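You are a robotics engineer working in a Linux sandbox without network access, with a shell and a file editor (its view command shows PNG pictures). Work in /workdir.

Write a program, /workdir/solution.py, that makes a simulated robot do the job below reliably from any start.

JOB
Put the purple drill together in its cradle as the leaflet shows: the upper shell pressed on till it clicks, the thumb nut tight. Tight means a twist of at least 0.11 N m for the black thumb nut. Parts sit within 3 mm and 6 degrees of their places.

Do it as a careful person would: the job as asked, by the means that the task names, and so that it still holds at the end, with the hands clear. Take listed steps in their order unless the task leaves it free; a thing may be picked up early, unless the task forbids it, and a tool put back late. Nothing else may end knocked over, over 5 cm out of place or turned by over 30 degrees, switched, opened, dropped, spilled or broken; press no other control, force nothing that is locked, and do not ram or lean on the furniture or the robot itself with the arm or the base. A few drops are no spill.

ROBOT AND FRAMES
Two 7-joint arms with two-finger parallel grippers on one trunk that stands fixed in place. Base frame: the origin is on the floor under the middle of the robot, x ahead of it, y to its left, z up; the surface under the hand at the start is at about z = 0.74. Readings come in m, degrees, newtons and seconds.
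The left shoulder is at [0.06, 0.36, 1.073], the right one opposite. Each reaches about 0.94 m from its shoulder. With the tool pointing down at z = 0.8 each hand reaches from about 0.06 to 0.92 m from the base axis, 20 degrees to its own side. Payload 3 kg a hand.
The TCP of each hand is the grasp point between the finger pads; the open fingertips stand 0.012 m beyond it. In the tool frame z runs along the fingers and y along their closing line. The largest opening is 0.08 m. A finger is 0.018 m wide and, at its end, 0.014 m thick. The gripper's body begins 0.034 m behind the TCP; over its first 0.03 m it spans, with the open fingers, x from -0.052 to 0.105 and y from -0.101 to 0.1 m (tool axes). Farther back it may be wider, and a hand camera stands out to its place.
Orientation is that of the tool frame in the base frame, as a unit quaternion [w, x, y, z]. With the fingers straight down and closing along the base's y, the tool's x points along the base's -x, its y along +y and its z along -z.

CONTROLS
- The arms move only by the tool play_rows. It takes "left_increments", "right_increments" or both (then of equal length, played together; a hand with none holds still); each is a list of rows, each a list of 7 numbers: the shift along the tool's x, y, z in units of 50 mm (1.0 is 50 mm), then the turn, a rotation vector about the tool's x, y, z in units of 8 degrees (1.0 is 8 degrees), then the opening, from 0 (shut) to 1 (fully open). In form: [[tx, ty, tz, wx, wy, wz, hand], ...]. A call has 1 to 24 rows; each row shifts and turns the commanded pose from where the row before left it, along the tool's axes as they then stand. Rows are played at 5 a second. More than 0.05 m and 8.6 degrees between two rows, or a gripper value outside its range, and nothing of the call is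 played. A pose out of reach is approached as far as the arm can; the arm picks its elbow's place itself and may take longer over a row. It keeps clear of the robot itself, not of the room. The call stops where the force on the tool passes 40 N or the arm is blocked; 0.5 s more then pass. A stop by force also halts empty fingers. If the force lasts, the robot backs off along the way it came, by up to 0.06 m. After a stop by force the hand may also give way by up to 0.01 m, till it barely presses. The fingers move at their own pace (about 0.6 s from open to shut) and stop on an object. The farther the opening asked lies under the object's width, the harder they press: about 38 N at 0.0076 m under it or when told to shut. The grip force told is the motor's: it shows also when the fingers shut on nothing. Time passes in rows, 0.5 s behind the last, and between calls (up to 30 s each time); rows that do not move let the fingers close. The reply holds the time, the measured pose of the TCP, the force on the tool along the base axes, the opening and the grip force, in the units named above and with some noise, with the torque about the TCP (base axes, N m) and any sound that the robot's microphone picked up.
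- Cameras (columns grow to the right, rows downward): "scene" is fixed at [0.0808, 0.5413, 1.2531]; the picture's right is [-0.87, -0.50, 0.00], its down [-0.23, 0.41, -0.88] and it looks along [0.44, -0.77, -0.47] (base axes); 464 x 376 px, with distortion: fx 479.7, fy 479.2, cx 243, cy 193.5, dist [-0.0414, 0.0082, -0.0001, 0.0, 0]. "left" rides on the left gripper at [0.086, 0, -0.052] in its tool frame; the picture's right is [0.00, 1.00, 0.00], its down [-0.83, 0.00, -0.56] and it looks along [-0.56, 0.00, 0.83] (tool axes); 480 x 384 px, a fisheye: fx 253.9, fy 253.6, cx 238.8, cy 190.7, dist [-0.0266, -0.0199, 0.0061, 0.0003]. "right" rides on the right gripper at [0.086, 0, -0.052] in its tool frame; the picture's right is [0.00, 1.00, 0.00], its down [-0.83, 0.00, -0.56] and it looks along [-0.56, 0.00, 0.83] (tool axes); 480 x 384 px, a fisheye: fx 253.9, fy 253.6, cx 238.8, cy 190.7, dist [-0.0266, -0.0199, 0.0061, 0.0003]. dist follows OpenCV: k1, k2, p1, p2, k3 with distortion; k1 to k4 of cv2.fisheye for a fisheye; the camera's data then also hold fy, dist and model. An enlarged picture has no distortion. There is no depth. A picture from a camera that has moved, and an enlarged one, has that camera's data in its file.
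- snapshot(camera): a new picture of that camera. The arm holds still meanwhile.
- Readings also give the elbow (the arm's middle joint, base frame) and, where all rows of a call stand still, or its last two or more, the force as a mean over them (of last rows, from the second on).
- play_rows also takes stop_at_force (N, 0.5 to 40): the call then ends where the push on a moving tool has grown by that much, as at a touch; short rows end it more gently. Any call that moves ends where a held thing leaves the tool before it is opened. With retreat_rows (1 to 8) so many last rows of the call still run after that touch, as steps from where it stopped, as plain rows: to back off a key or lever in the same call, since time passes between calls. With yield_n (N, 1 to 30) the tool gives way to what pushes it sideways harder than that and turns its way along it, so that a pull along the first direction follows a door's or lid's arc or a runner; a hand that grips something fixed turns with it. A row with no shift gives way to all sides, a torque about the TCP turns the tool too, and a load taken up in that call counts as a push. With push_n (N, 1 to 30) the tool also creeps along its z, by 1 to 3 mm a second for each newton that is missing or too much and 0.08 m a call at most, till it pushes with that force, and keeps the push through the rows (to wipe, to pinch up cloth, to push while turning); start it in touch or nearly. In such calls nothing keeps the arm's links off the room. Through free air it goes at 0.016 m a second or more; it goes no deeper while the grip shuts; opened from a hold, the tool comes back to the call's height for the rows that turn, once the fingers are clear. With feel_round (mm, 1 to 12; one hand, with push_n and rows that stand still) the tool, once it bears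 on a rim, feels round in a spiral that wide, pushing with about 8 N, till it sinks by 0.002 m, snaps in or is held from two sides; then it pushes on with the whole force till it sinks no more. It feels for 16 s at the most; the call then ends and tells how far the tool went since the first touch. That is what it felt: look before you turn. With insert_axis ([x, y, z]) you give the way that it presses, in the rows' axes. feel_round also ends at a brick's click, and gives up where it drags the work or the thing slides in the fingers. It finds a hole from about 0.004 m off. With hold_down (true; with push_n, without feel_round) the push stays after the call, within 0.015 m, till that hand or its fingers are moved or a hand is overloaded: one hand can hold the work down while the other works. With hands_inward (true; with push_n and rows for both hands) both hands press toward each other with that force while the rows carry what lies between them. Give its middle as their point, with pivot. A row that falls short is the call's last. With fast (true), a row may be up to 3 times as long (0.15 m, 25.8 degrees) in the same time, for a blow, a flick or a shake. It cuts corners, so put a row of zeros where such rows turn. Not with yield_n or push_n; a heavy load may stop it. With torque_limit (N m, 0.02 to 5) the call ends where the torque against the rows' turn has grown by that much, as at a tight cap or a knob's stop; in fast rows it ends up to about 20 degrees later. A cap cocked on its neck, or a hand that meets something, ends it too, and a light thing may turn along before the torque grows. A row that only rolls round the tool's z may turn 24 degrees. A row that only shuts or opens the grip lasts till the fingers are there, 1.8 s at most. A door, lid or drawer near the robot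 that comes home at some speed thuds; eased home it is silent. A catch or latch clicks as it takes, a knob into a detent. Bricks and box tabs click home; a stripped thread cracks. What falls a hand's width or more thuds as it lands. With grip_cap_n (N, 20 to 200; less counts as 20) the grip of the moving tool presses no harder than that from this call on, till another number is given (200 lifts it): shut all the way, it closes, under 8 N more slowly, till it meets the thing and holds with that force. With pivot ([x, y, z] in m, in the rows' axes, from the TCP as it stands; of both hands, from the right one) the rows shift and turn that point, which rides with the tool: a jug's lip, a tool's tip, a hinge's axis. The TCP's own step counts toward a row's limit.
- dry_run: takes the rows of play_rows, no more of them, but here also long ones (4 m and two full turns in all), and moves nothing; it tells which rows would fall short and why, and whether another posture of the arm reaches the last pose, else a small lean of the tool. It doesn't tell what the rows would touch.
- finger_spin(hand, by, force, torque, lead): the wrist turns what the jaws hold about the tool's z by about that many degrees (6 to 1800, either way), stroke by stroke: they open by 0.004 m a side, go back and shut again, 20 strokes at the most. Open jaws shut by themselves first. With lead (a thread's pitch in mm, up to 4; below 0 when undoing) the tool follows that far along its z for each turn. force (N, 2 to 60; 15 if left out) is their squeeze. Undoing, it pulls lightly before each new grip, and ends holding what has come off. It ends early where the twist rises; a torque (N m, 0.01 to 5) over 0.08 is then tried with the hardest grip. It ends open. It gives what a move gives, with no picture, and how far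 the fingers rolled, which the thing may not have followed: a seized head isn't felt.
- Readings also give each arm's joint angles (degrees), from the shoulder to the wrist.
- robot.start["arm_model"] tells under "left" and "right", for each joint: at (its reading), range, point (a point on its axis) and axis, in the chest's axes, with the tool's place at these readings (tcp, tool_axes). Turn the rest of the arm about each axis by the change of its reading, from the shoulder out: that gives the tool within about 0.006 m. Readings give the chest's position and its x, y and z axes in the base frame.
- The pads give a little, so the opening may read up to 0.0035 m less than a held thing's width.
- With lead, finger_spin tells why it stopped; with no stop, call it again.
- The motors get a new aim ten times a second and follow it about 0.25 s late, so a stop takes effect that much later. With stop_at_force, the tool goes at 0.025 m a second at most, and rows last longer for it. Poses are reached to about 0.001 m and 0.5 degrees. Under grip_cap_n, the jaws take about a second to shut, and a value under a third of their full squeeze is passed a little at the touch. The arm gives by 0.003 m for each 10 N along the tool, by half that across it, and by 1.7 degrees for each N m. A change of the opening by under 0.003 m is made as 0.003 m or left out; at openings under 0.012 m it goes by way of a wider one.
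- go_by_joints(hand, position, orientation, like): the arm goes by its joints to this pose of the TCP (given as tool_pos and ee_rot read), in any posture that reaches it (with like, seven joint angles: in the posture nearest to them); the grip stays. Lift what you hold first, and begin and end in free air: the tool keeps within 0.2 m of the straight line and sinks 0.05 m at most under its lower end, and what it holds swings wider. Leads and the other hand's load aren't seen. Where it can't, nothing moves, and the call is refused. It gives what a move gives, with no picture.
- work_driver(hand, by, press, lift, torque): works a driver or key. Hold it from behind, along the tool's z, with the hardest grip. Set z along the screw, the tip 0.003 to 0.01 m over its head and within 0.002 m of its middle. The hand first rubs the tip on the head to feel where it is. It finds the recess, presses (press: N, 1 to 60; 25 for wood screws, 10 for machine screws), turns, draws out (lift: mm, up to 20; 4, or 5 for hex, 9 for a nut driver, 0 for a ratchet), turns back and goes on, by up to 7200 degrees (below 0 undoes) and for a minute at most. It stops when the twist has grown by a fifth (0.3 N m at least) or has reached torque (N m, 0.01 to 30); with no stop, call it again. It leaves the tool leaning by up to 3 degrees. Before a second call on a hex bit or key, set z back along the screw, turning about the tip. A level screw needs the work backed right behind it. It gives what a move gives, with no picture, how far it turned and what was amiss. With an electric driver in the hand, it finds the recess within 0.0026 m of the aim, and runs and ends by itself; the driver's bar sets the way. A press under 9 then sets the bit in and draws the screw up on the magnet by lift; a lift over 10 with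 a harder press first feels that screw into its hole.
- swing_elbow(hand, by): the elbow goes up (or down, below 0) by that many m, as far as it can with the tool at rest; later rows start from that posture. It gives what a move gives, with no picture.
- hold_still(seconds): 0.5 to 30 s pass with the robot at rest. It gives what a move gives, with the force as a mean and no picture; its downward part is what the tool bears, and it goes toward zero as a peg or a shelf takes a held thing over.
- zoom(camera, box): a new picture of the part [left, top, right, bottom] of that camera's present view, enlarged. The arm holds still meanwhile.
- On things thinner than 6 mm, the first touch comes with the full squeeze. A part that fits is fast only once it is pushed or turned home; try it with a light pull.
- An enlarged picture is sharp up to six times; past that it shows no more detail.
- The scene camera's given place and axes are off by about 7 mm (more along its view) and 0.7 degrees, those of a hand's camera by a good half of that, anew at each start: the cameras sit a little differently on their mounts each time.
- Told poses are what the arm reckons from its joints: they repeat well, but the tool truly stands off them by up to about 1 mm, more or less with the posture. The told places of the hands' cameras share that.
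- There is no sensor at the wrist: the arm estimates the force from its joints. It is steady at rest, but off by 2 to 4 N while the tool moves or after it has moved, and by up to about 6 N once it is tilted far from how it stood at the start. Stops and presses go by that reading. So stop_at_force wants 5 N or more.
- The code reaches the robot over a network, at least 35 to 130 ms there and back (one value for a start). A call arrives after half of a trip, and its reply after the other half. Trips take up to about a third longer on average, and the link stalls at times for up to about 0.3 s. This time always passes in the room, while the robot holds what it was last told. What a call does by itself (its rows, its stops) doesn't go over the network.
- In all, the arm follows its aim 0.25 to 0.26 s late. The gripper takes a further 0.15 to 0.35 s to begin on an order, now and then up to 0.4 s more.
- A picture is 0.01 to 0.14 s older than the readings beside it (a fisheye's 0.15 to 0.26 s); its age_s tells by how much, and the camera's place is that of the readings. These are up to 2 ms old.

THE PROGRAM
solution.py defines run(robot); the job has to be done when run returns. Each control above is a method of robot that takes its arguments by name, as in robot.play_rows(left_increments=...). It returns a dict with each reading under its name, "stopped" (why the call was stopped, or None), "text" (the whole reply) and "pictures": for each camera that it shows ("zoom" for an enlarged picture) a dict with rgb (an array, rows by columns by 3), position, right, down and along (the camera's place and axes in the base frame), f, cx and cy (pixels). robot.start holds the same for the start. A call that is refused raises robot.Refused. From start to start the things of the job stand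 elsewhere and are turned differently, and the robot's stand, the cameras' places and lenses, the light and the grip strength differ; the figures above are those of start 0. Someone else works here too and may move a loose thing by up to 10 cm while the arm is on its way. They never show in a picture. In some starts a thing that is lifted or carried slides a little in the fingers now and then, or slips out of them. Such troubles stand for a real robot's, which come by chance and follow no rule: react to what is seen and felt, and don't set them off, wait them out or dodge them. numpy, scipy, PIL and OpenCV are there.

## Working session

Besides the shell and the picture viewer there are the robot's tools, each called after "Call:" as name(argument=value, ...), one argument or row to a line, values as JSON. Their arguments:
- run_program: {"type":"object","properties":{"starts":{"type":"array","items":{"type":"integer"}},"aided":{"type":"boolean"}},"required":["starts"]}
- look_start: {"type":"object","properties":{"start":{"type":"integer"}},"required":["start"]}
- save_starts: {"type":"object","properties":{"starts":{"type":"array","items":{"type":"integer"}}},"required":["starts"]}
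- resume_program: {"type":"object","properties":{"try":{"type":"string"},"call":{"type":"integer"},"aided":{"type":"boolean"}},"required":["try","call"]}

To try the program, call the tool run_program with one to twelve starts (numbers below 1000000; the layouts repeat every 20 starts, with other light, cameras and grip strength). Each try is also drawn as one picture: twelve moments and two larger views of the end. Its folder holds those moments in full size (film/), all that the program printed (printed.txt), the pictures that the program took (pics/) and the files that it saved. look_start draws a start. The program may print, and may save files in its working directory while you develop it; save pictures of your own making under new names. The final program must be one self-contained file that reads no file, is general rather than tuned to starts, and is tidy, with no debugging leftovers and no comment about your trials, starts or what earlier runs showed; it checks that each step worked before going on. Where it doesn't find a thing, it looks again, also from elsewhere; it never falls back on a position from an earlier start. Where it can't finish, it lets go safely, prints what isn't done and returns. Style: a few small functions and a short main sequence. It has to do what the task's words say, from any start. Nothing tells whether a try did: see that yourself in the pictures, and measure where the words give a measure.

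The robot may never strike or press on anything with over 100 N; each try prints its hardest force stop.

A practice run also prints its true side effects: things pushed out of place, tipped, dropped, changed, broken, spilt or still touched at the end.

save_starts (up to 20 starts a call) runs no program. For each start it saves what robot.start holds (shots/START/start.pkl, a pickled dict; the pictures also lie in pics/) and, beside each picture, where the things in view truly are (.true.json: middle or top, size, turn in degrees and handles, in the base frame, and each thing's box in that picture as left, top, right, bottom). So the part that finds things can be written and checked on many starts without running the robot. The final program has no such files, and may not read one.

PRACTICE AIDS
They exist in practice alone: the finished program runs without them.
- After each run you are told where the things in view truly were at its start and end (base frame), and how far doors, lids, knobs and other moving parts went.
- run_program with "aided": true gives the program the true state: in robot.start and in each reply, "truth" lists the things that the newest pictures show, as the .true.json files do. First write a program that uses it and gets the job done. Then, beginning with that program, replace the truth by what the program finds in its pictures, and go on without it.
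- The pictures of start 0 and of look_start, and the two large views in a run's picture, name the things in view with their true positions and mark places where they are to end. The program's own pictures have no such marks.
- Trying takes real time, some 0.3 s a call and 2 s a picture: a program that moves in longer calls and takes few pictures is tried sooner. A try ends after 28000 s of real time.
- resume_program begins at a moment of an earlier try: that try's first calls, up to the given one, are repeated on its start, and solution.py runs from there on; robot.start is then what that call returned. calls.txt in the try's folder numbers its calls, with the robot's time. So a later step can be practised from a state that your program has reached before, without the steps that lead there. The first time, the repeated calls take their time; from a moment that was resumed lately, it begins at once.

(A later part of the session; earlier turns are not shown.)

```bash
cd /workdir && cat src/c_*.py src/d_*.py
```

```text
# ---------------------------------------------------------------- pictures

# Each colour is a stretch in log(red / green), log(blue / green), counted from the mat's colour.
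COLOURS = {'mat': ((0, 0), (0.02, 0.01), 0.05), 'green': ((-0.15, -0.13), (-0.9, -0.5), 0.08),
           'grey': ((0.19, 0.16), (0.13, 0.1), 0.05), 'black': ((0.2, 0.14), (0.13, 0.07), 0.05),
           'red': ((0.62, 0.1), (1.35, -0.1), 0.14), 'blue': ((-0.02, 0.42), (-0.5, 0.6), 0.11),
           'yellow': ((0.18, -0.17), (0.35, -1.5), 0.11), 'orange': ((0.36, -0.15), (0.75, -0.8), 0.11),
           'purple': ((0.28, 0.33), (0.45, 0.6), 0.06), 'wood': ((0.33, -0.14), (0.6, -0.27), 0.08),
           'steel': ((0.17, 0.16), (0.19, -0.01), 0.06)}
CELL = 2
ON_TABLE = (4, 4, 0.2, 0.1, 0.1, 5)
ANY_HEIGHT = (4, 4, 4, 1, 1, 5)
IN_HAND = (3, 0.5, 3, 1, 6, 1)


def camera_pose(picture):
    axes = np.array([picture[key] for key in ('right', 'down', 'along')]).T
    return frame(*1000 * np.array(picture['position']), *Rotation.from_matrix(axes).as_rotvec(degrees=True))


def sample(image, pixels):
    pixels = pixels.astype(np.float32)
    return cv2.remap(image, pixels[..., 0], pixels[..., 1], cv2.INTER_LINEAR, borderMode=cv2.BORDER_REPLICATE)


class View:
    """An enlarged picture of a hand camera."""

    def __init__(self, arm, picture):
        self.arm, self.told = arm, camera_pose(picture)
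        self.f, self.middle = picture['f'], np.array([picture['cx'], picture['cy']])
        self.image = cv2.GaussianBlur(picture['rgb'].astype(np.float32), (0, 0), 0.7)
        self.size = np.array(self.image.shape[1::-1])
        self.tool = self.told @ inv(arm.mount)
        level = np.log(self.image[::6, ::6] + 8).reshape(-1, 3)
        self.mat = np.median(level, axis=0) if arm.mat is None else arm.mat
        alike = np.ptp(level - self.mat, axis=1) < 0.08
        if alike.mean() > 0.1:
            self.mat = arm.mat = np.median(level[alike], axis=0)
        self.fingers = arm.blinds(self.tool)

    @property
    def pose(self):
        return self.told @ self.arm.camera_error

    def pixels(self, points):
        seen = moved(inv(self.pose), points)
        return seen[..., :2] / np.maximum(seen[..., 2:], 1) * self.f + self.middle

    def inside(self, pixels, margin=4):
        return ((pixels > margin) & (pixels < self.size - margin)).all(-1)


def find_edges(image, pixels, normals, width):
    """How far along its normal each pixel lies from the likeliest edge, and how clear that edge is."""
    steps = np.arange(-np.ceil(3 * width) - 2, np.ceil(3 * width) + 2.1, 0.5)
    across = pixels[:, None] + steps[:, None] * normals[:, None]
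    profile = sum(sample(image, across + k * normals[:, None, ::-1] * [1, -1]) for k in (-1.5, 0, 1.5)) / 3
    slope = norm(profile[:, 3:] - profile[:, :-3], axis=2)
    before, peak, after, steps = slope[:, :-2], slope[:, 1:-1], slope[:, 2:], steps[1:-4] + 0.75
    faint = 300 * np.clip(profile[:, 2:-3].mean(2) / 120, 0.2, 1)
    merit = ((peak >= after) & (peak > before)) * peak ** 2 / (peak ** 2 + faint) * np.exp(-0.5 * (steps / width) ** 2)
    best = np.arange(len(pixels)), merit.argmax(1)
    bend = np.minimum(before[best] - 2 * peak[best] + after[best], -1e-6)
    return steps[best[1]] + np.clip(0.25 * (before[best] - after[best]) / bend, -0.5, 0.5), merit[best]


def edges_in(view, shape, pose, others):
    """The shape's edge points that this view shows, and their directions."""
    eye = view.pose[:3, 3]
    points, tangents = shape.edges_from(moved(inv(pose), eye))
    placed = moved(pose, points)
    shown = view.inside(view.pixels(placed)) & ~hidden(placed, eye, [*others, *view.fingers])
    return points[shown], tangents[shown]


def edge_equations(view, points, tangents, pose, width):
    """What the edges in a view say about a small move of the shape, and of the camera."""
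    pixels = view.pixels(moved(pose, points))
    normals = (view.pixels(moved(pose, points + 0.1 * tangents)) - pixels)[:, ::-1] * [1, -1]
    normals /= norm(normals, axis=1, keepdims=True) + 1e-12
    to_camera = inv(view.pose) @ pose
    seen = moved(to_camera, points)
    scale = view.f / seen[:, 2:]
    offsets, merit = find_edges(view.image, pixels, normals, max(1.0, width * np.median(scale)))
    pull = scale * np.c_[normals, -(normals * seen[:, :2]).sum(1) / seen[:, 2]]
    own = pull @ to_camera[:3, :3]
    rows = np.c_[own, np.radians(np.cross(points, own)), -pull, -np.radians(np.cross(seen, pull))]
    return rows, offsets, merit


def fit(shape, pose, views, slack, others=(), width=2.0, calibrate=False, axes=None):
    """The pose at which the shape's edges lie on those in the views, and how well they do (0 to 1).

    slack says how far the given pose may be off along and about the axes (the base's, if none are given),
    width how far to look for an edge. With calibrate, the camera's place on the hand is corrected too.
    """
    turn = (pose if axes is None else inv(axes) @ pose)[:3, :3]
    prior = block_diag(turn, turn, np.eye(6)) / np.r_[slack, [4, 4, 4, 0.5, 0.5, 0.5] if calibrate else [1e-6] * 6][:, None]
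    total = np.zeros(12)
    for widths in np.geomspace(width, 0.4, 6), (0.3, 0.25, 0.25):
        edges = [(view, *edges_in(view, shape, pose, others)) for view in views]
        edges = [shown for shown in edges if len(shown[1]) > 15]
        if not edges:
            return pose, 0.0
        for width in widths:
            rows, offsets, merit = map(np.concatenate, zip(*(edge_equations(*e, pose, width) for e in edges)))
            trust = np.sqrt(merit) / 3
            step = np.linalg.lstsq(np.r_[rows * trust[:, None], prior],
                                   np.r_[offsets * trust, -prior @ total], rcond=None)[0]
            total += step
            pose = pose @ frame(*step[:6])
            if calibrate:
                views[0].arm.camera_error = views[0].arm.camera_error @ frame(*step[6:])
    return pose, merit.sum() / (len(merit) + 5)


def likeliest(shape, poses, view, others, step, count=6):
    """The first of the poses, and those at which the shape's edges meet most edges in the view."""
    points, tangents = edges_in(view, shape, poses[0], others)
    if len(points) < 15:
        return poses[:1]
    points, tangents = (values[::len(points) // 200 + 1] for values in (points, tangents))
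    scale = step * view.f / norm(moved(inv(view.pose) @ poses[0], points), axis=1).mean()
    smooth = cv2.GaussianBlur(view.image, (0, 0), 0.25 * scale)
    pixels, ahead = (view.pixels(np.array([moved(pose, points + k * tangents) for pose in poses])) for k in (0, 0.1))
    normals = (ahead - pixels)[..., ::-1] * [1, -1]
    normals *= 0.4 * scale / (norm(normals, axis=2, keepdims=True) + 1e-12)
    contrast = norm(sample(smooth, pixels + normals) - sample(smooth, pixels - normals), axis=2)
    scores, found = (contrast / (contrast + 30)).mean(1), [0]
    for _ in range(count):
        scores[np.abs(pixels - pixels[found[-1]]).max((1, 2)) < 1.5 * scale] = 0
        found.append(scores.argmax())
    return [poses[k] for k in found]


def best_fit(shape, poses, view, slack, others=(), step=1, axes=None):
    """The best fit from any of the poses, which lie about step apart; the first of them is the expected one."""
    fits = [fit(shape, start, [view], slack, others, 0.8 * step, axes=axes)
            for start in likeliest(shape, poses, view, others, step)]
    return max(fits, key=lambda found: found[1] + 0.02 * (found is fits[0]))


def colour_maps(image, mat):
    """For each colour, how well each pixel matches it (0 to 1)."""
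    level = np.log(image + 8) - mat
    tint, light = level[..., ::2] - level[..., 1:2], level.mean(-1)
    maps = {}
    for name, (a, b, spread) in COLOURS.items():
        a, way = np.float32(a), np.float32(np.subtract(b, a))
        off = tint - a - np.clip((tint - a) @ way / (way @ way), 0, 1)[..., None] * way
        maps[name] = np.exp(-0.5 * (off ** 2).sum(-1) / (spread * np.clip(0.5 - light, 1, 2)) ** 2)
    maps['mat'] *= np.clip(3 * light + 3.7, 0, 1)
    maps['grey'] *= np.clip(1.5 * light + 1, 0.2, 1)
    maps['black'] *= np.clip(0.7 - 2 * light, 0.1, 1)
    maps['grey'] = np.maximum(maps['grey'], (image.min(-1) > 215) & (image.max(-1) > 245))
    maps['steel'] = np.maximum(maps['steel'], maps['grey'])
    maps['green'] = np.max([maps['green'], 0.5 * maps['grey'], 0.5 * maps['black']], axis=0)
    return maps


class Chart:
    """The colours of a view, laid out on a level grid a little over the table."""

    def __init__(self, view, table):
        self.view, self.eye, self.height = view, view.pose[:3, 3], table + 12
        rays = np.c_[(box(0, view.size[0], 0, view.size[1], 0, 0)[:, :2] - view.middle) / view.f, np.ones(8)]
        rays = rays @ view.pose[:3, :3].T
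        rim = self.eye[:2] + rays[:, :2] / np.maximum(-rays[:, 2:], 0.3) * (self.eye[2] - self.height)
        self.origin = rim.min(0)
        self.size = tuple(np.int32(np.ptp(rim, axis=0) / CELL)[::-1])
        pixels = view.pixels(self.places(np.dstack(np.indices(self.size)[::-1])))
        self.seen = view.inside(pixels, 1) & ~self.cover(view.fingers)
        self.colours = colour_maps(sample(view.image, pixels), view.mat)

    def places(self, cells):
        return np.insert(self.origin + CELL * cells, 2, self.height, axis=-1)

    def cells(self, points):
        stretch = (self.eye[2] - self.height) / np.maximum(self.eye[2] - points[..., 2:], 5)
        return (self.eye[:2] + (points - self.eye)[..., :2] * stretch - self.origin) / CELL

    def cover(self, solids):
        """Where these solids stand in the view."""
        canvas = np.zeros(self.size, np.uint8)
        for solid in solids:
            cv2.fillConvexPoly(canvas, cv2.convexHull(np.int32(self.cells(solid.corners).round())), 1)
        return canvas > 0

    def stencil(self, shape, pose):
        """Where each colour of the shape would show, and the mat around it; also the corner cell of that."""
        solids = sorted(shape.at(pose), key=lambda solid: -norm(solid.centre - self.eye))
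        cells = self.cells(moved(pose, shape.corners))
        corner = np.int32(cells.min(0)) - 4
        canvas = np.zeros(np.int32(cells.max(0) - corner + 6)[::-1], np.uint8)
        for solid in solids:
            cv2.fillConvexPoly(canvas, cv2.convexHull(np.int32((self.cells(solid.corners) - corner).round())),
                               1 + shape.colours.index(solid.colour))
        masks = {colour: canvas == k for k, colour in enumerate(shape.colours, 1) if (canvas == k).any()}
        masks['mat'] = (cv2.dilate(canvas, np.ones((5, 5))) > 0) & (canvas == 0)
        return masks, corner

    def evidence(self, shape, others):
        """The colour maps for this shape, without what the other things account for, and undecided where they hide it."""
        open_view, unexplained = self.seen & ~self.cover(others), np.float32(self.seen)
        for solid in sorted(others, key=lambda solid: solid.centre[2]):
            covered = self.seen & self.cover([solid])
            unexplained[covered] = np.maximum(0, 1 - 2 * self.colours[solid.colour][covered])
        maps = {colour: np.maximum(unexplained * self.colours[colour], 0.25 * ~open_view) for colour in shape.colours}
        maps['mat'] = np.where(open_view, self.colours['mat'], 0.6)
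        return {colour: np.float32(image) for colour, image in maps.items()}

    def match(self, shape, pose, maps, reach):
        """How well the colours fit, for each shift of the pose by up to reach cells."""
        masks, corner = self.stencil(shape, pose)
        size = np.add(masks['mat'].shape[::-1], 2 * reach)
        total = weights = 0
        for colour, mask in masks.items():
            patch = cv2.warpAffine(maps[colour], np.c_[np.eye(2), reach - corner], tuple(size),
                                   flags=cv2.INTER_NEAREST, borderValue=0.6 if colour == 'mat' else 0.25)
            weight = np.sqrt(mask.sum())
            total += weight * np.log(0.1 + cv2.matchTemplate(patch, np.float32(mask / mask.sum()), cv2.TM_CCORR))
            weights += weight
        return np.exp(total / weights) - 0.1

    def candidates(self, shape, rest, maps):
        """The likeliest poses of the shape, going by its colours, when it lies as rest does."""
        if any((maps[colour] > 0.4).sum() < 3 for colour in shape.colours if colour not in ('grey', 'yellow')):
            return
        middle, reach = self.origin + CELL * np.array(self.size[::-1]) / 2, max(self.size) // 2
        rough = np.max([self.match(shape, frame(*middle, rz=yaw) @ rest, maps, reach)
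                        for yaw in range(0, 360, 20)], axis=0)
        for _ in range(3):
            _, best, _, cell = cv2.minMaxLoc(rough)
            if best < 0.38:
                return
            cv2.circle(rough, cell, int(0.5 * shape.length / CELL), 0, -1)
            spot, found = middle + CELL * (np.array(cell) - reach), []
            for yaw in range(0, 360, 8):
                _, merit, _, shift = cv2.minMaxLoc(self.match(shape, frame(*spot, rz=yaw) @ rest, maps, 9))
                found.append((merit, frame(*spot + CELL * (np.array(shift) - 9), rz=yaw) @ rest))
            merits = np.array([merit for merit, _ in found])
            peaks = (merits == maximum_filter(merits, 5, mode='wrap')) & (merits > max(0.45, 0.85 * merits.max()))
            yield from (found[k][1] for k in np.argsort(-merits * peaks)[:4] if peaks[k])


def search(shape, rests, charts, others, guesses=(), slack=ON_TABLE):
    """The matches for the shape in these charts, the best first: each a merit (0 to 1) and a pose."""
    matches = []
    for chart in charts:
        maps = chart.evidence(shape, others)
        for pose in [*guesses, *(pose for rest in rests for pose in chart.candidates(shape, rest, maps))]:
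            pose, edges = fit(shape, pose, [chart.view], slack, others, width=2.5)
            matches.append((edges * chart.match(shape, pose, maps, 1).max(), pose))
    return sorted((match for match in matches if match[0] > 0.2), key=lambda match: -match[0])


def recognise(shape, rests, charts, others, guesses=()):
    """The pose of a shape that may lie anyhow, or None. The first chart is taken from above, the others at a slant."""
    views, starts, found = [chart.view for chart in charts], list(guesses), [(0, None)]
    for _, pose in search(shape, rests, charts[:1], others, slack=ANY_HEIGHT)[:12]:
        ray = charts[0].eye - pose[:3, 3]
        along = [frame(*ray / ray[2] * rise) @ pose for rise in sorted(range(-24, 25), key=abs)]
        starts += likeliest(shape, along, views[1], others, 2, count=2)
    for start in starts:
        pose, merit = fit(shape, start, views, (4, 4, 4, 10, 10, 10), others, width=2.5)
        edges = sum(len(edges_in(view, shape, pose, others)[0]) for view in views)
        found.append((np.sqrt(edges) * (merit - 0.33), pose))
    return max(found, key=lambda match: match[0])[1]


def seen_shift(shape, a, b, view, others):
    """How far the shape's edges move across the view between two poses."""
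    points, tangents = edges_in(view, shape, a, others)
    if not len(points):
        return 0
    across = np.cross(tangents @ a[:3, :3].T, moved(a, points) - view.pose[:3, 3])
    return np.percentile(np.abs(((moved(b, points) - moved(a, points)) * across).sum(1)) / norm(across, axis=1), 90)


def clutter(charts, known, table, behind):
    """Points on what stands on the mat besides the known solids. Paper beyond x = behind is a leaning leaflet."""
    grid = np.dstack([*np.mgrid[200:1100:5, -800:700:5], np.full((180, 300), table + 12)]).astype(float)
    seen, busy, paper = np.zeros((3, 180, 300))
    for chart in charts:
        bare = np.maximum(chart.colours['mat'], chart.colours['green'] > 0.55) > 0.1
        bare |= cv2.dilate(np.uint8(chart.cover(known)), np.ones((11, 11))) > 0
        layers = np.float32(np.dstack([chart.seen, ~bare, chart.colours['grey']]) * chart.seen[..., None])
        layers = sample(np.pad(layers, ((1, 1), (1, 1), (0, 0))), chart.cells(grid) + 1)
        seen, busy, paper = seen + layers[..., 0], busy + layers[..., 1], paper + layers[..., 2]
    busy = cv2.morphologyEx(np.uint8((seen > 0.9) & (busy > 0.8 * seen)), cv2.MORPH_OPEN, np.ones((3, 3))) > 0
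    paper = (busy & (cv2.blur(busy * paper / (seen + 1e-9), (21, 9)) > 0.27) & (grid[..., 0] > behind))
    depth = 5 * np.cumsum(np.cumsum(paper, axis=0) > 0, axis=0)
    busy |= (depth > 0) & (depth < 200)
    grid[..., 2] = table + np.where(depth > 0, np.minimum(1.95 * depth, 270), 72)
    walls = grid[busy & (cv2.erode(np.uint8(busy), np.ones((3, 3))) == 0)]
    points = np.vstack([grid[::2, ::2][busy[::2, ::2]], *(walls - [0, 0, drop] for drop in range(0, 270, 20))])
    return points[points[:, 2] > table]

# ---------------------------------------------------------------- arms

DOWN = frame(ry=180)


def tool_pose(position, yaw, lean=(0, 0)):
    """The tool pointing down, turned by yaw, then leant about the base's x and y."""
    return frame(*position, *lean) @ frame(rz=yaw) @ DOWN


def lean_of(pose):
    axis = np.cross([0, 0, -1], pose[:3, 2])[:2]
    return axis / (norm(axis) + 1e-12) * np.degrees(np.arccos(np.clip(-pose[2, 2], -1, 1)))


def hand_boxes(opening):
    """The hand as boxes in the tool frame: x0, x1, y0, y1, z0, z1."""
    finger = np.array([(-9, 9, 0, 14.5, -8, 12), (-10, 10, 8, 21, -13, -5), (-11, 11, 8, 27, -34, -13)])
    finger = finger + np.array([0, 0, 1, 1, 0, 0]) * opening / 2
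    body = [(-24, 24, -104, 104, -64, -34), (-33, 33, -104, 104, -100, -52), (-53, -29, -18, 18, -72, -38),
            (66, 106, -17, 17, -75, -34), (25, 80, -8, 8, -100, -55), (-75, 75, -105, 105, -140, -100),
            (-60, 60, -60, 60, -300, -140)]
    return np.vstack([finger, finger[:, [0, 1, 3, 2, 4, 5]] * [1, 1, -1, -1, 1, 1], body])


class Arm:
    """One arm with its gripper and its camera."""

    def __init__(self, robot, side):
        self.robot, self.side = robot, side
        self.sign = 1 if side == 'left' else -1
        start = robot.start
        self.shoulder = 1000 * np.add(start['chest position'], start['arm_model'][side]['point'][0])
        self.note(start)
        self.aim, self.grip = self.pose, 80
        self.lens = start['pictures'][side]
        self.mounts = [inv(self.pose) @ camera_pose(self.lens)]
        self.camera_error = np.eye(4)
        self.mat = self.shell = self.load = self.held = self.seemed = None

    def note(self, reply):
        w, x, y, z = reply[self.side + '_ee_rot']
        self.pose = frame(*1000 * np.array(reply[self.side + '_tool_pos']),
                          *Rotation.from_quat([x, y, z, w]).as_rotvec(degrees=True))
        self.opening = 1000 * reply[self.side + '_opening']
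        self.reply = reply
        return reply

    @property
    def mount(self):
        """Where the robot says that the camera sits on the tool."""
        return frame(*np.median([unframe(mount) for mount in self.mounts], axis=0))

    def blinds(self, pose):
        """The parts of the hand that stand in its camera's view."""
        return [Solid('black', box(*limits)).at(pose) for limits in hand_boxes(self.opening)[:7]]

    def stretch(self, pose):
        """The distance from the shoulder to the wrist."""
        joint = moved(pose, np.array([0, 0, -207])) - self.shoulder
        along = joint @ pose[:3, 2]
        return np.hypot(along, np.sqrt(joint @ joint - along ** 2) - 88)

    def spare_reach(self, pose):
        return min(719 - self.stretch(pose), self.stretch(pose) - 230)

    def wrist_yaw(self, pose):
        """The tool's yaw, unwound as the wrist holds it, and how far that is from the wrist's middle."""
        out = pose[:3, 3] - self.shoulder
        middle = np.degrees(np.arctan2(out[1], out[0])) - 45 * self.sign
        yaw = unframe(frame(0, 0, 0, *-lean_of(pose)) @ pose @ DOWN)[5]
        off = (yaw - middle + 180) % 360 - 180
        return middle + off, abs(off)

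    def reaches(self, pose):
        return self.spare_reach(pose) > 8 and self.wrist_yaw(pose)[1] < 157

    def drawn_in(self, pose, spare=25):
        """The pose, brought nearer to the shoulder if it is too far out, or away if it is too near."""
        way = (self.shoulder - pose[:3, 3])[:2] * np.sign(self.stretch(pose) - 470)
        for _ in range(200):
            if self.spare_reach(pose) >= spare:
                break
            pose = frame(*2 * way / norm(way)) @ pose
        return pose

    def line(self, start, goal, step):
        """Evenly spaced poses from start to goal that keep the wrist within its range."""
        a, b = (np.r_[pose[:3, 3], self.wrist_yaw(pose)[0], lean_of(pose)] for pose in (start, goal))
        n = int(max(norm(b[:3] - a[:3]) / step, (abs(b[3] - a[3]) + norm(b[4:] - a[4:])) / 7.5)) + 1
        return [tool_pose(v[:3], v[3], v[4:]) for v in np.linspace(a, b, n + 1)[1:]]

    def play(self, poses, **options):
        """Lead the tool through the poses. Returns why it was stopped, or None."""
        rows = []
        for pose in poses:
            rows.append([*map(float, unframe(inv(self.aim) @ pose) / [50, 50, 50, 8, 8, 8]), self.grip / 80])
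            self.aim = pose
        for i in range(0, len(rows), 24):
            reply = self.note(self.robot.play_rows(**{self.side + '_increments': rows[i:i + 24]}, **options))
            if reply['stopped']:
                self.aim = self.pose
                return reply['stopped']
        slack = unframe(inv(self.aim) @ self.pose)
        self.aim = self.aim @ frame(*slack * (0.3 if np.abs(slack).max() < 4 else 1))
        return None

    def move(self, goal, step=40, **options):
        return self.play(self.line(self.aim, goal, step), **options)

    def go(self, stops):
        """Move through free air by way of these poses."""
        stopped = self.play([self.drawn_in(pose, 5)
                             for a, b in zip([self.aim, *stops], stops) for pose in self.line(a, b, 32)])
        if stopped:
            raise Mishap(f'the {self.side} arm was stopped: {stopped}')

    def settle(self, goal, points, within=0.25):
        """Repeat a move until these points, which ride with the tool, are level with their goal."""
        for _ in range(12):
            self.go([goal])
            if np.abs(moved(self.pose, points) - moved(goal, points))[:, :2].max() < within:
                return

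    def raise_elbow(self):
        """Keep the elbow up. Returns False if the shoulder has wound itself the wrong way round."""
        self.note(self.robot.swing_elbow(hand=self.side, by=0.3))
        angles = self.reply[self.side + '_joint angles']
        return abs(angles[2]) < 75

    def unwind(self):
        """Take up the present pose again, in a posture like the one at the start."""
        x, y, z, w = Rotation.from_matrix(self.pose[:3, :3]).as_quat().tolist()
        self.note(self.robot.go_by_joints(hand=self.side, position=(self.pose[:3, 3] / 1000).tolist(),
                                          orientation=[w, x, y, z], like=self.robot.start[self.side + '_joint angles']))
        self.aim = self.pose

        self.grip = float(np.clip(opening, 0, 80))
        self.play([self.aim])

    def rest(self, seconds=0.5):
        return self.note(self.robot.hold_still(seconds=seconds))

    def look(self, points, margin=8):
        """An enlarged picture of the place where these points are."""
        self.rest()
        lens, (height, width) = self.lens, self.lens['rgb'].shape[:2]
        camera = self.pose @ self.mount @ self.camera_error
        behind = hidden(points, camera[:3, 3], self.blinds(self.pose)[-1:])
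        seen = moved(inv(camera), points if behind.all() else points[~behind])
        side = norm(seen[:, :2], axis=1, keepdims=True) + 1e-9
        angle = np.minimum(np.arctan2(side, seen[:, 2:]), 1)
        angle *= np.polyval([*lens['dist'][::-1], 1], angle ** 2)
        pixels = seen[:, :2] / side * angle * lens['f'] + [lens['cx'], lens['cy']]
        middle = np.clip((pixels.min(0) + pixels.max(0)) / 2, 30, [width - 30, height - 30])
        half = np.maximum(np.ptp(pixels, axis=0) / 2 + margin, 30)
        corners = np.clip([middle - half, middle + half], 0, [width, height])
        picture = self.robot.zoom(camera=self.side, box=[int(v) for v in corners.ravel()])['pictures']['zoom']
        if self.shell is None:
            self.mounts.append(inv(self.pose) @ camera_pose(picture))
        return View(self, picture)
```

```bash
cd /workdir && cat src/e_*.py
```

```text
# ---------------------------------------------------------------- the bench

class Bench:
    """The two arms and all that is known about the things on the table."""

    def __init__(self, robot):
        self.robot = robot
        self.arms = [Arm(robot, 'right'), Arm(robot, 'left')]
        self.parts = drill_parts()
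        self.table = 740.0
        self.shell = self.stand = None
        self.clutter = np.zeros((0, 3))

    def things(self, but=(), shell=True):
        known = [(LOWER_SHELL, self.shell if shell else None), (STAND, self.stand)]
        known += [(part.shape, part.pose) for part in self.parts if part not in but]
        return [(shape, pose) for shape, pose in known if pose is not None]

    def solids(self, *but, shell=True):
        return [solid for shape, pose in self.things(but, shell) for solid in shape.at(pose)]

    def points(self, *but):
        return tops(np.vstack([np.zeros((0, 3)), *(moved(pose, shape.skin) for shape, pose in self.things(but))]))

    def outlook(self, part):
        """The points on all other things as they will stand at this part's turn."""
        earlier = self.parts[:self.parts.index(part)]
        seated = [moved(self.shell @ frame(*other.seat), other.shape.skin) for other in earlier]
        return tops(np.vstack([self.points(part, *earlier), *seated]))

    def upright(self, shape):
        return frame(z=self.table - shape.bottom(np.eye(4)))

    def nearer_arm(self, place):
        return min(self.arms, key=lambda arm: norm(place[:2] - arm.shoulder[:2]) + 100 * arm.sign)

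    def park(self, arm):
        home = tool_pose((400, 450 * arm.sign, self.table + 330), -90 * arm.sign)
        if apart(arm.pose, home)[0] > 20:
            self.glide(arm, home)
            if not arm.raise_elbow():
                arm.unwind()

    def travel(self, arm, goal):
        """Take the hand to goal, with the other one out of its way."""
        self.park(next(other for other in self.arms if other is not arm))
        self.glide(arm, goal)
        if not arm.raise_elbow():
            self.park(arm)
            self.glide(arm, goal)
            arm.raise_elbow()

    def glide(self, arm, goal):
        """Go up, across and down, no higher than the things on the way make it necessary."""
        boxes = hand_boxes(arm.opening)
        if arm.load:
            corners = moved(arm.held, arm.load.shape.corners)
            boxes = np.vstack([boxes, np.c_[corners.min(0), corners.max(0)].ravel()])
        points = np.vstack([self.points(arm.load), self.clutter])
        routes = []
        for rise, back in product((0, 15, 30, 50, 80, 120), (0, 100)):
            top = max(arm.aim[2, 3], goal[2, 3]) + rise
            first, last = (arm.drawn_in(raised(pose, top - pose[2, 3]), 5) for pose in (arm.aim, goal))
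            way = arm.line(first, last, 10)
            stops = [first, frame(x=-back) @ way[len(way) // 2], last]
            way = [first, *arm.line(*stops[:2], 15), *arm.line(*stops[1:], 15)]
            high = points[points[:, 2] > top - 150]
            routes.append((min(self.room(pose, boxes, high) for pose in way), stops))
            if routes[-1][0] > 12:
                break
        first, middle, last = max(routes, key=lambda route: route[0])[1]
        for leg in [first], [middle, last], [goal]:
            if max(apart(arm.aim, leg[-1])) > 1:
                arm.go(leg)

    def room(self, tool, boxes, points):
        """How much room these boxes about the tool have, to the table and to these points."""
        return min(clearance(tool, boxes, points), 2 * (extents(tool, boxes)[0][:, 2].min() - self.table))

    def look_at(self, arm, points, yaw, slant, distance):
        """A view of these points, with the hand turned inward by yaw and the camera at a slant to the vertical."""
        turn = tool_pose((0, 0, 0), -arm.sign * yaw) @ frame(ry=22 - slant)
        back, middle = -(turn @ frame(ry=-22))[:3, 2], (points.min(0) + points.max(0)) / 2
        for farther in range(0, 200, 20):
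            tool = arm.drawn_in(frame(*middle + (distance + farther) * back) @ turn @ frame(*-arm.mount[:3, 3]), 35)
            if clearance(tool, hand_boxes(80), self.clutter) > 12:
                break
        self.travel(arm, tool)
        return arm.look(points)

    def look_down(self, arm, place, reach=200, height=400):
        """A view of the table around this place, taken from straight above."""
        out = place[:2] - arm.shoulder[:2]
        yaw = min(180, 195 - arm.sign * np.degrees(np.arctan2(out[1], out[0])))
        return self.look_at(arm, box(-reach, reach, -reach, reach, 0, 0) + [*place[:2], self.table], yaw, 0, height)

    def survey(self, shift=(0, 0)):
        """Views that cover the part of the table which the arms reach."""
        right, left = self.arms
        tiles = [(left, 470, 330), (left, 770, 330), (right, 470, -230), (right, 470, -510),
                 (right, 770, -510), (right, 770, -230), (right, 770, 50), (right, 470, 50)]
        return [self.look_down(arm, np.add((x, y), shift)) for arm, x, y in tiles]

    def charts(self, views):
        return [Chart(view, self.table) for view in views]

    def calibrate(self, arm):
        """See the empty shell from all round, to learn its place and the camera's place on the hand."""
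        points = moved(self.shell, LOWER_SHELL.points[LOWER_SHELL.points[:, 2] < 1])
        points = np.vstack([points, moved(self.shell, np.array([*STUD, 30]))])
        views = [self.look_at(arm, points, yaw, slant, 205)
                 for yaw, slant in ((180, -3), (170, 30), (100, 5), (80, 40), (0, 15), (-10, 45), (-55, 25))]
        pose, merit = calibrated(arm, views, self.shell)
        if merit < 0.5:
            raise Trouble(f'the {arm.side} camera did not make out the lower shell')
        arm.shell = self.shell = pose
        self.table = pose[2, 3] - SHELL_HEIGHT

    def explore(self):
        """Find the cradle, the parts and whatever else stands about."""
        for arm in self.arms:
            arm.raise_elbow()
        for shift in (0, 0), (-60, 90), (40, -90):
            views = self.survey(shift)
            matches = search(LOWER_SHELL, [self.upright(LOWER_SHELL)], self.charts(views), [], slack=(6, 6, 8, 0.3, 0.3, 5))
            if matches:
                break
        else:
            raise Trouble('the cradle was not found')
        self.shell = raised(matches[0][1], self.table + SHELL_HEIGHT - matches[0][1][2, 3])
        self.clutter = clutter(self.charts(views), self.solids(), self.table, self.shell[0, 3] + 120)
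        for arm in self.arms[::-1]:
            self.calibrate(arm)
        charts = self.charts(views)
        for part in sorted(self.parts, key=lambda part: -part.shape.length):
            part.pose = self.spot(part, charts)
        self.clutter = clutter(charts, self.solids(), self.table, self.shell[0, 3] + 120)

    def spot(self, part, charts, guesses=()):
        """Where these charts show the part standing upright on the table (the slider in its stand), or None."""
        shape, stand = part.shape, self.stand
        if shape is SLIDER:
            shape, self.stand = SLIDER_IN_STAND, None
        matches = search(shape, [self.upright(shape)], charts, self.solids(part), guesses)
        self.stand = matches[0][1] if matches and shape is SLIDER_IN_STAND else stand
        return matches[0][1] if matches else None

    def sweeps(self, part):
        """Views of the place where the part was, then of the whole table."""
        if part.pose is not None:
            yield [self.look_down(self.nearer_arm(part.pose[:3, 3]), part.pose[:3, 3])]
        for shift in (-50, 80), (30, -70):
            yield self.survey(shift)

    def find(self, part):
        """Search for the part, however it may lie, on the table or on the drill."""
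        rests = [raised(rest, self.table + rise) for rest in part.rests() for rise in (0, 37, 62)]
        for charts in map(self.charts, self.sweeps(part)):
            if part.shape is SLIDER:
                self.spot(part, charts)
            places = []
            for _, pose in search(part.shape, rests, charts, self.solids(part), slack=ANY_HEIGHT):
                if all(norm(pose[:2, 3] - place[:2]) > 30 for place in places):
                    places.append(pose[:3, 3])
            if any(self.identify(part, place, rests) for place in places[:3]):
                return
        raise Trouble(f'the {part.name} was not found')

    def identify(self, part, place, rests):
        """See this place from three sides. If the part is there, note how it lies."""
        arm, reach = self.nearer_arm(place), part.shape.length / 2 + 30
        around = box(-reach, reach, -reach, reach, 0, 0) + place
        views = [self.look_down(arm, place, reach + 10, 250), *(self.look_at(arm, around, yaw, 28, 215) for yaw in (110, 0))]
        guesses = [] if part.pose is None else [part.pose]
        pose = recognise(part.shape, rests, self.charts(views), self.solids(part), guesses)
        if pose is None:
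            return False
        pose = min((pose @ same for same in part.likenesses()), key=tilt_of)
        up = np.eye(3)[np.abs(pose[2, :3]).argmax()] * np.sign(pose[2, :3])
        if pose[2, :3] @ up > np.cos(np.radians(5)):
            pose = pose @ frame(0, 0, 0, *np.degrees(np.cross(up, pose[2, :3])))
            gap = part.shape.bottom(pose) - self.table
            pose = raised(pose, -gap if gap < 1.2 else 0)
        part.pose, part.upset = pose, tilt_of(pose) > 1 or part.shape.bottom(pose) > self.table + 3
        return True

    def locate(self, part):
        """Measure the part from close above, and search for it if it is no longer as it was."""
        was = part.pose
        if was is not None and not part.upset:
            view = self.look_down(self.nearer_arm(was[:3, 3]), was[:3, 3], part.shape.length / 2 + 35, 240)
            pose = self.spot(part, self.charts([view]), [was, was @ frame(rz=180)])
            if pose is not None and apart(was, pose)[0] < 15:
                part.pose = pose
                return
        self.find(part)


def calibrated(arm, views, pose):
    """Correct the camera's place on the hand by its views of the lower shell. Returns the shell's pose and the merit."""
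    shifts = sorted(product(range(-18, 19, 2), range(-18, 19, 2), range(-24, 25, 4)), key=norm)
    seemed = [best_fit(LOWER_SHELL, [frame(*view.pose[:3, :3] @ shift) @ pose for shift in shifts], view,
                       (8, 8, 8, 0.5, 0.5, 1.5), step=2.5)[0] for view in views]

    def misfit(v):
        gaps = [(view.told @ frame(*v[6:]) @ inv(view.pose) @ seen - pose @ frame(*v[:6]))[:3, 3]
                for view, seen in zip(views, seemed)]
        return np.r_[np.ravel(gaps), v / [9, 9, 3, 0.01, 0.01, 0.01, 4, 4, 8, 0.4, 0.4, 0.4]]

    best = least_squares(misfit, np.zeros(12), loss='soft_l1').x
    arm.camera_error = frame(*best[6:])
    return fit(LOWER_SHELL, pose @ frame(*best[:6]), views, (3, 3, 3, 0.3, 0.3, 1), width=2, calibrate=True)


# ---------------------------------------------------------------- choosing a grip

RELEASE = 6
HEMMED_IN = 70
DEBUG=0
RELEASE_LEANS = np.array([DOWN @ frame(ry=pitch) @ frame(rx=roll) for pitch in range(-24, 73, 3) for roll in range(-30, 31, 6)])


@dataclass
class Plan:
    """The arm takes the part with the tool at grip (in the part's frame) and lets go lift above goal.

    Only a grip that is square to the part's faces is good enough for seating it.
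    A push takes the part to goal as well, with the shut fingers starting at grip.
    """
    cost: float
    arm: Arm
    grip: np.ndarray
    width: float
    square: bool = False
    opening: float = None
    goal: np.ndarray = None
    lift: float = 0
    action: str = 'seat'


@cache
def upright_holds(bench, part):
    """Every way in which an arm could hold the upright part, the plainest first."""
    found = []
    for grip in part.grips:
        slides = np.unique(grip.slide * np.linspace(-1, 1, 5))
        for flip, pitch, roll, depth, slide in product((0, 180), range(-30, 31, 6), range(-24, 25, 6), grip.depths, slides):
            skew = 0 if grip.round else np.radians(abs(roll))
            if depth - grip.width / 2 * np.tan(skew) < 3:
                continue
            pivot = 0 if grip.round else depth / 2
            tool = (frame(*grip.point, rz=grip.yaw + flip) @ DOWN @ frame(x=slide, ry=pitch)
                    @ frame(z=pivot, rx=roll) @ frame(z=depth - pivot - 12))
            cost = (grip.cost + 0.7 * abs(pitch) + 1.2 * abs(roll) + 60 * skew + 2 * abs(slide)
                    + min(6, 3 * (grip.depths[0] - depth)))
            width = grip.width * np.cos(skew) + depth * np.sin(skew)
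            found += [Plan(cost + 3 * (arm.sign + 1), arm, tool, width, skew == 0) for arm in bench.arms]
    return sorted(found, key=lambda plan: plan.cost)


def pinch(shape, tool):
    """The tool centred on what lies between its pads, and the width of that; None if the pads would not hold it."""
    points = moved(inv(tool), shape.skin)
    points = points[(np.abs(points[:, 0]) < 10) & (np.abs(points[:, 2]) < 13)]
    core = points[(np.abs(points[:, 0]) < 7) & (points[:, 2] < 10)]
    if len(core) < 10 or not np.ptp(points[:, 1]) - 0.4 < np.ptp(core[:, 1]) < 70:
        return None
    low, high = core[:, 1].min(), core[:, 1].max()
    pads = core[core[:, 1] < low + 0.7], core[core[:, 1] > high - 0.7]
    if min(map(len, pads)) < 6 or norm((pads[0].mean(0) - pads[1].mean(0))[::2]) > 3:
        return None
    return tool @ frame(y=(low + high) / 2), high - low


def righting(part, grip, width):
    """The most nearly upright way to put the part down from this grip: its cost, its pose over height 0, and the fall."""
    downs = inv(RELEASE_LEANS)[:, :3, 2] * -1
    hand = np.vstack([box(*limits) for limits in hand_boxes(width + RELEASE)])
    lowest = (moved(inv(grip), part.shape.corners) @ downs.T).max(0)
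    lifts = np.maximum(0, (hand @ downs.T).max(0) + 2.5 - lowest)
    ups = np.array([(inv(grip) @ same)[:3, 2] for same in part.likenesses()])
    tilts = np.degrees(np.arccos(np.clip((ups @ -downs.T).max(0), -1, 1)))
    costs = tilts + 0.6 * lifts + 5 * np.maximum(0, lifts - 12) + 4 * (1 - downs[:, 2])
    best = costs.argmin()
    return costs[best], raised(RELEASE_LEANS[best], lowest[best]) @ inv(grip), lifts[best]


@cache
def righting_holds(bench, part, up):
    """Every way to hold the part when this direction of it points up; first those that set it most nearly upright."""
    up, found, lines = np.array(up) / norm(up), [], []
    level = [axis for axis in np.eye(3) if abs(axis @ up) < 0.7]
    for line in level + [moved(frame(0, 0, 0, *axis * roll), np.cross(axis, up)) for axis in level for roll in (0, -22, 22)]:
        if abs(line @ up) < 0.45 and all(abs(line @ other) < 0.99 * norm(line) for other in lines):
            lines.append(line / norm(line))
    for line, side in product(lines, (1, -1)):
        square = np.eye(4)
        across = np.cross(up, side * line) / norm(np.cross(up, line))
        square[:3, :3] = np.array([across, side * line, np.cross(across, side * line)]).T
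        points = moved(inv(square), part.shape.corners)
        low, high = points.min(0), points.max(0)
        for x, z, pitch in product(np.linspace(low[0] + 6, high[0] - 6, 5), np.linspace(low[2] + 3, high[2] - 6, 4),
                                   range(-24, 49, 6)):
            held = pinch(part.shape, square @ frame(x, 0, z, ry=pitch) @ frame(z=-6))
            if held:
                cost = righting(part, *held)[0] + 0.15 * abs(pitch) + 0.15 * norm(held[0][:3, 3])
                found += [Plan(cost + 3 * (arm.sign + 1), arm, *held) for arm in bench.arms]
    found.sort(key=lambda plan: plan.cost)
    return [replace(plan, cost=0.6 * (plan.cost - found[0].cost)) for plan in found]


def holds(bench, part):
    if tilt_of(part.pose) < 1:
        return upright_holds(bench, part)
    return righting_holds(bench, part, tuple(part.pose[2, :3].round(2)))


def strain(bench, arm, tool):
    """What it costs to be at the limit of the arm's reach, or close to the clutter."""
    if not arm.reaches(tool):
        return np.inf
    return (0.5 * max(0, 35 - arm.spare_reach(tool)) + 0.3 * max(0, arm.wrist_yaw(tool)[1] - 135)
            + np.interp(clearance(tool, hand_boxes(50), bench.clutter), (0, 1, 3, 8), (300, 40, 15, 0)))


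def taking(bench, plan, part, pose, points):
    """The plan, with the opening that gets the fingers round the part at this pose."""
    tool = pose @ plan.grip
    if (not plan.arm.reaches(tool) or bench.room(tool, hand_boxes(plan.width + 3), points) < 0.3
            or clearance(plan.grip, hand_boxes(plan.width + 2), part.shape.skin, 1) < 0.2):
        return replace(plan, cost=np.inf)
    spare, side = max((min(side, bench.room(tool, hand_boxes(plan.width + 2 * side), points)), side)
                      for side in (6, 4, 2.5, 1.5))
    failures = sum(arm is plan.arm and max(apart(grip, plan.grip)) < 15 for arm, grip in part.failed_grips)
    cost = strain(bench, plan.arm, tool) + 3 * max(0, 4 - spare) ** 2 + apart(plan.arm.pose, tool)[1] / 40 + 4 * failures ** 2
    return replace(plan, cost=plan.cost + cost, opening=plan.width + 2 * side)


def leaving(bench, plan, goal, drop, points):
    """The plan, with the least height over goal at which the fingers can let go."""
    cost = strain(bench, plan.arm, goal @ plan.grip)
    for lift in range(drop + 1) if cost < np.inf else ():
        if bench.room(raised(goal, lift) @ plan.grip, hand_boxes(plan.width + RELEASE), points) > 1.2:
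            return replace(plan, cost=plan.cost + cost + 1.5 * lift, goal=goal, lift=lift)
    return replace(plan, cost=np.inf)


def cheapest(plans, step, limit=np.inf):
    """The best that step makes of these plans, which come in the order of their costs."""
    best = Plan(np.inf, None, None, 0)
    for plan in plans:
        if plan.cost >= min(best.cost, limit):
            break
        best = min(best, step(plan), key=lambda plan: plan.cost)
    return best


def easiest(bench, part, points, limit=np.inf):
    """The easiest way to take the part from among these points."""
    return cheapest(holds(bench, part), lambda plan: taking(bench, plan, part, part.pose, points), limit)


def seating(bench, plan, part, points):
    if plan.cost == np.inf or not plan.square:
        return replace(plan, cost=np.inf)
    seats = [plan.arm.shell @ frame(*part.seat, rz=turn) for turn in part.turns]
    seats = sorted(seats, key=lambda seat: plan.arm.wrist_yaw(seat @ plan.grip)[1])[:6]
    return min((leaving(bench, plan, seat, part.drop, points) for seat in seats), key=lambda plan: plan.cost)


def free_places(bench, part, points):
    """Bare places on the mat where the part could be set down, the handiest first."""
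    places = np.mgrid[440:700:20, -460:460:20].reshape(2, -1).T
    space = KDTree(np.vstack([points, bench.clutter])[:, :2]).query(places)[0] - part.shape.length / 2
    cost = (norm(places - bench.shell[:2, 3], axis=1) + 0.5 * norm(places - part.pose[:2, 3], axis=1)
            + 20 * np.maximum(0, 45 - space))
    return places[np.argsort(cost)[:64:8]]


def setting_aside(bench, plan, part):
    """The plan, ending at a free place: as nearly upright as it can, and so that the part is easy to seat from there."""
    now, later = bench.points(part), bench.outlook(part)
    second = cheapest(upright_holds(bench, part), lambda plan: seating(bench, plan, part, later))
    rest, fall = bench.upright(part.shape), 0
    if bench.room(rest @ plan.grip, hand_boxes(plan.width + RELEASE), np.zeros((0, 3))) < 1 or tilt_of(plan.grip) < 135:
        _, rest, fall = righting(part, plan.grip, plan.width)
        rest = frame(*-rest[:2, 3], bench.table + fall) @ rest

    def cost(goal):
        again = taking(bench, second, part, goal, later).cost if tilt_of(goal) < 1 and second.arm else 0
        return (min(1000, leaving(bench, replace(plan, cost=0), goal, 3, now).cost) + min(200, again)
                + 0.003 * norm(lean_of(goal @ plan.grip)) * plan.arm.wrist_yaw(goal @ plan.grip)[1])

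    goals = [frame(*place, rz=yaw) @ rest for place in free_places(bench, part, np.vstack([now, later]))
             for yaw in range(0, 360, 30)]
    return replace(plan, goal=min(goals, key=cost), action='set down')


@cache
def fingertip_stances(bench):
    """Ways to hold the shut fingers, each with its lowest tip at the origin, the plainest first."""
    found = []
    for yaw, pitch, roll in product(range(0, 360, 30), (0, 15, -15, 30, -30, 42), (0, 10, -10, 20, -20)):
        tool = frame(rz=yaw) @ DOWN @ frame(ry=pitch) @ frame(rx=roll) @ frame(z=-12)
        tool = raised(tool, -extents(tool, hand_boxes(0)[:6])[0][:, 2].min())
        cost = 0.5 * abs(pitch) + 0.8 * abs(roll) + 8 * bool(yaw % 90)
        found += [Plan(cost + 3 * (arm.sign + 1), arm, tool, 0, action='push') for arm in bench.arms]
    return sorted(found, key=lambda plan: plan.cost)


def pushing_along(bench, plan, part, way, distance, points):
    """The plan, with the fingers placed to push the part so far in this level direction."""
    boxes, body = hand_boxes(0), moved(part.pose, part.shape.skin)
    middle, (bottom, top) = body.mean(0), np.percentile(body[:, 2], (0, 100))
    behind = middle[:2] + way * (((body - middle)[:, :2] @ way).min() - 20)
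    for height in bottom + 3, (bottom + top) / 2:
        tool = frame(*behind, height, rz=np.degrees(np.arctan2(way[1], way[0]))) @ plan.grip
        if plan.arm.spare_reach(tool) < -15 or bench.room(tool, boxes[6:], points) < -15:
            continue
        for _ in range(5):
            tool = frame(*way * (clearance(tool, boxes[:6], body) - 3)) @ tool
        path = [frame(*way * gone) @ tool for gone in np.linspace(0, distance + 3, 5)] + [raised(tool, 25)]
        if (2 < clearance(tool, boxes, body) <= clearance(tool, boxes[:6], body) < 4 and plan.arm.reaches(tool)
                and all(bench.room(pose, boxes, points) > 2 for pose in path)):
            cost = plan.cost + max(strain(bench, plan.arm, pose) for pose in path[:-1]) + 0.5 * (height - bottom)
            return replace(plan, cost=cost, grip=inv(part.pose) @ tool, goal=frame(*distance * way) @ part.pose)
    return replace(plan, cost=np.inf)


def pushing(bench, part, limit):
    """The best push that makes a hemmed-in part easier to take, or None."""
    points, later, best = bench.points(part), bench.outlook(part), Plan(min(limit, 200), None, None, 0)
    body = tops(moved(part.pose, part.shape.skin), 4)[:, :2]
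    obstacles = np.vstack([points, bench.clutter])
    obstacles = KDTree(obstacles[obstacles[:, 2] > part.shape.bottom(part.pose) + 3, :2])
    gap = min(4, obstacles.query(body)[0].min() - 1.5)
    for way in ring(0, 0, 0, 1)[:-1:2, :2]:
        for distance in 25, 55, 100, 150:
            if any(obstacles.query(body + gone * way)[0].min() < gap for gone in range(5, distance + 10, 5)):
                break
            goal, spare = frame(*distance * way) @ part.pose, best.cost - 0.1 * distance
            after = cheapest(holds(bench, part)[::3], lambda plan: taking(bench, plan, part, goal, later), min(spare, 70))
            if after.cost > spare or goal[0, 3] < 400:
                continue
            push = cheapest(fingertip_stances(bench), lambda plan: pushing_along(bench, plan, part, way, distance, points))
            if DEBUG: print(distance,way.round(2),round(push.cost) if push.arm else None,after.cost,flush=True)
            if push.cost > 200:
                break
            best = min(best, replace(push, cost=0.5 * push.cost + 0.1 * distance + after.cost), key=lambda plan: plan.cost)
    return best if best.arm else None


def choose(bench, part, seat):
    """The best thing to do with the part: take it to its seat if it may go there, or to a free place, or push it free."""
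    points, plans = bench.points(part), holds(bench, part)
    first = easiest(bench, part, points)
    push = first.cost > HEMMED_IN and pushing(bench, part, first.cost)
    if push:
        return push
    if first.cost == np.inf:
        raise Trouble(f'there is no way to grip the {part.name}')
    if seat and tilt_of(part.pose) < 1:
        limit = first.cost + cheapest(plans, lambda plan: seating(bench, plan, part, points)).cost + 35
        direct = cheapest(plans, lambda plan: seating(bench, taking(bench, plan, part, part.pose, points), part, points), limit)
        if direct.cost < limit:
            return direct
    return setting_aside(bench, first, part)


def in_the_way(bench):
    """A part to move first: one that would be hemmed in at its turn, or a neighbour that hems it in."""
    loose = [part for part in bench.parts if not part.seated and part.pose is not None and not part.upset]
    for part in loose:
        wanted = min(200, easiest(bench, part, bench.outlook(part), 90).cost - 35)
        if wanted < 5:
            continue
        if easiest(bench, part, bench.points(part), wanted).cost < wanted:
            return part
        for other in loose:
            if (other is not part and apart(other.pose, part.pose)[0] < 200
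                    and easiest(bench, part, bench.points(part, other), wanted).cost < min(wanted, HEMMED_IN)
                    and easiest(bench, other, bench.points(other), HEMMED_IN).cost < HEMMED_IN):
                return other
        if wanted == 200 and pushing(bench, part, wanted):
            return part
    return None
```

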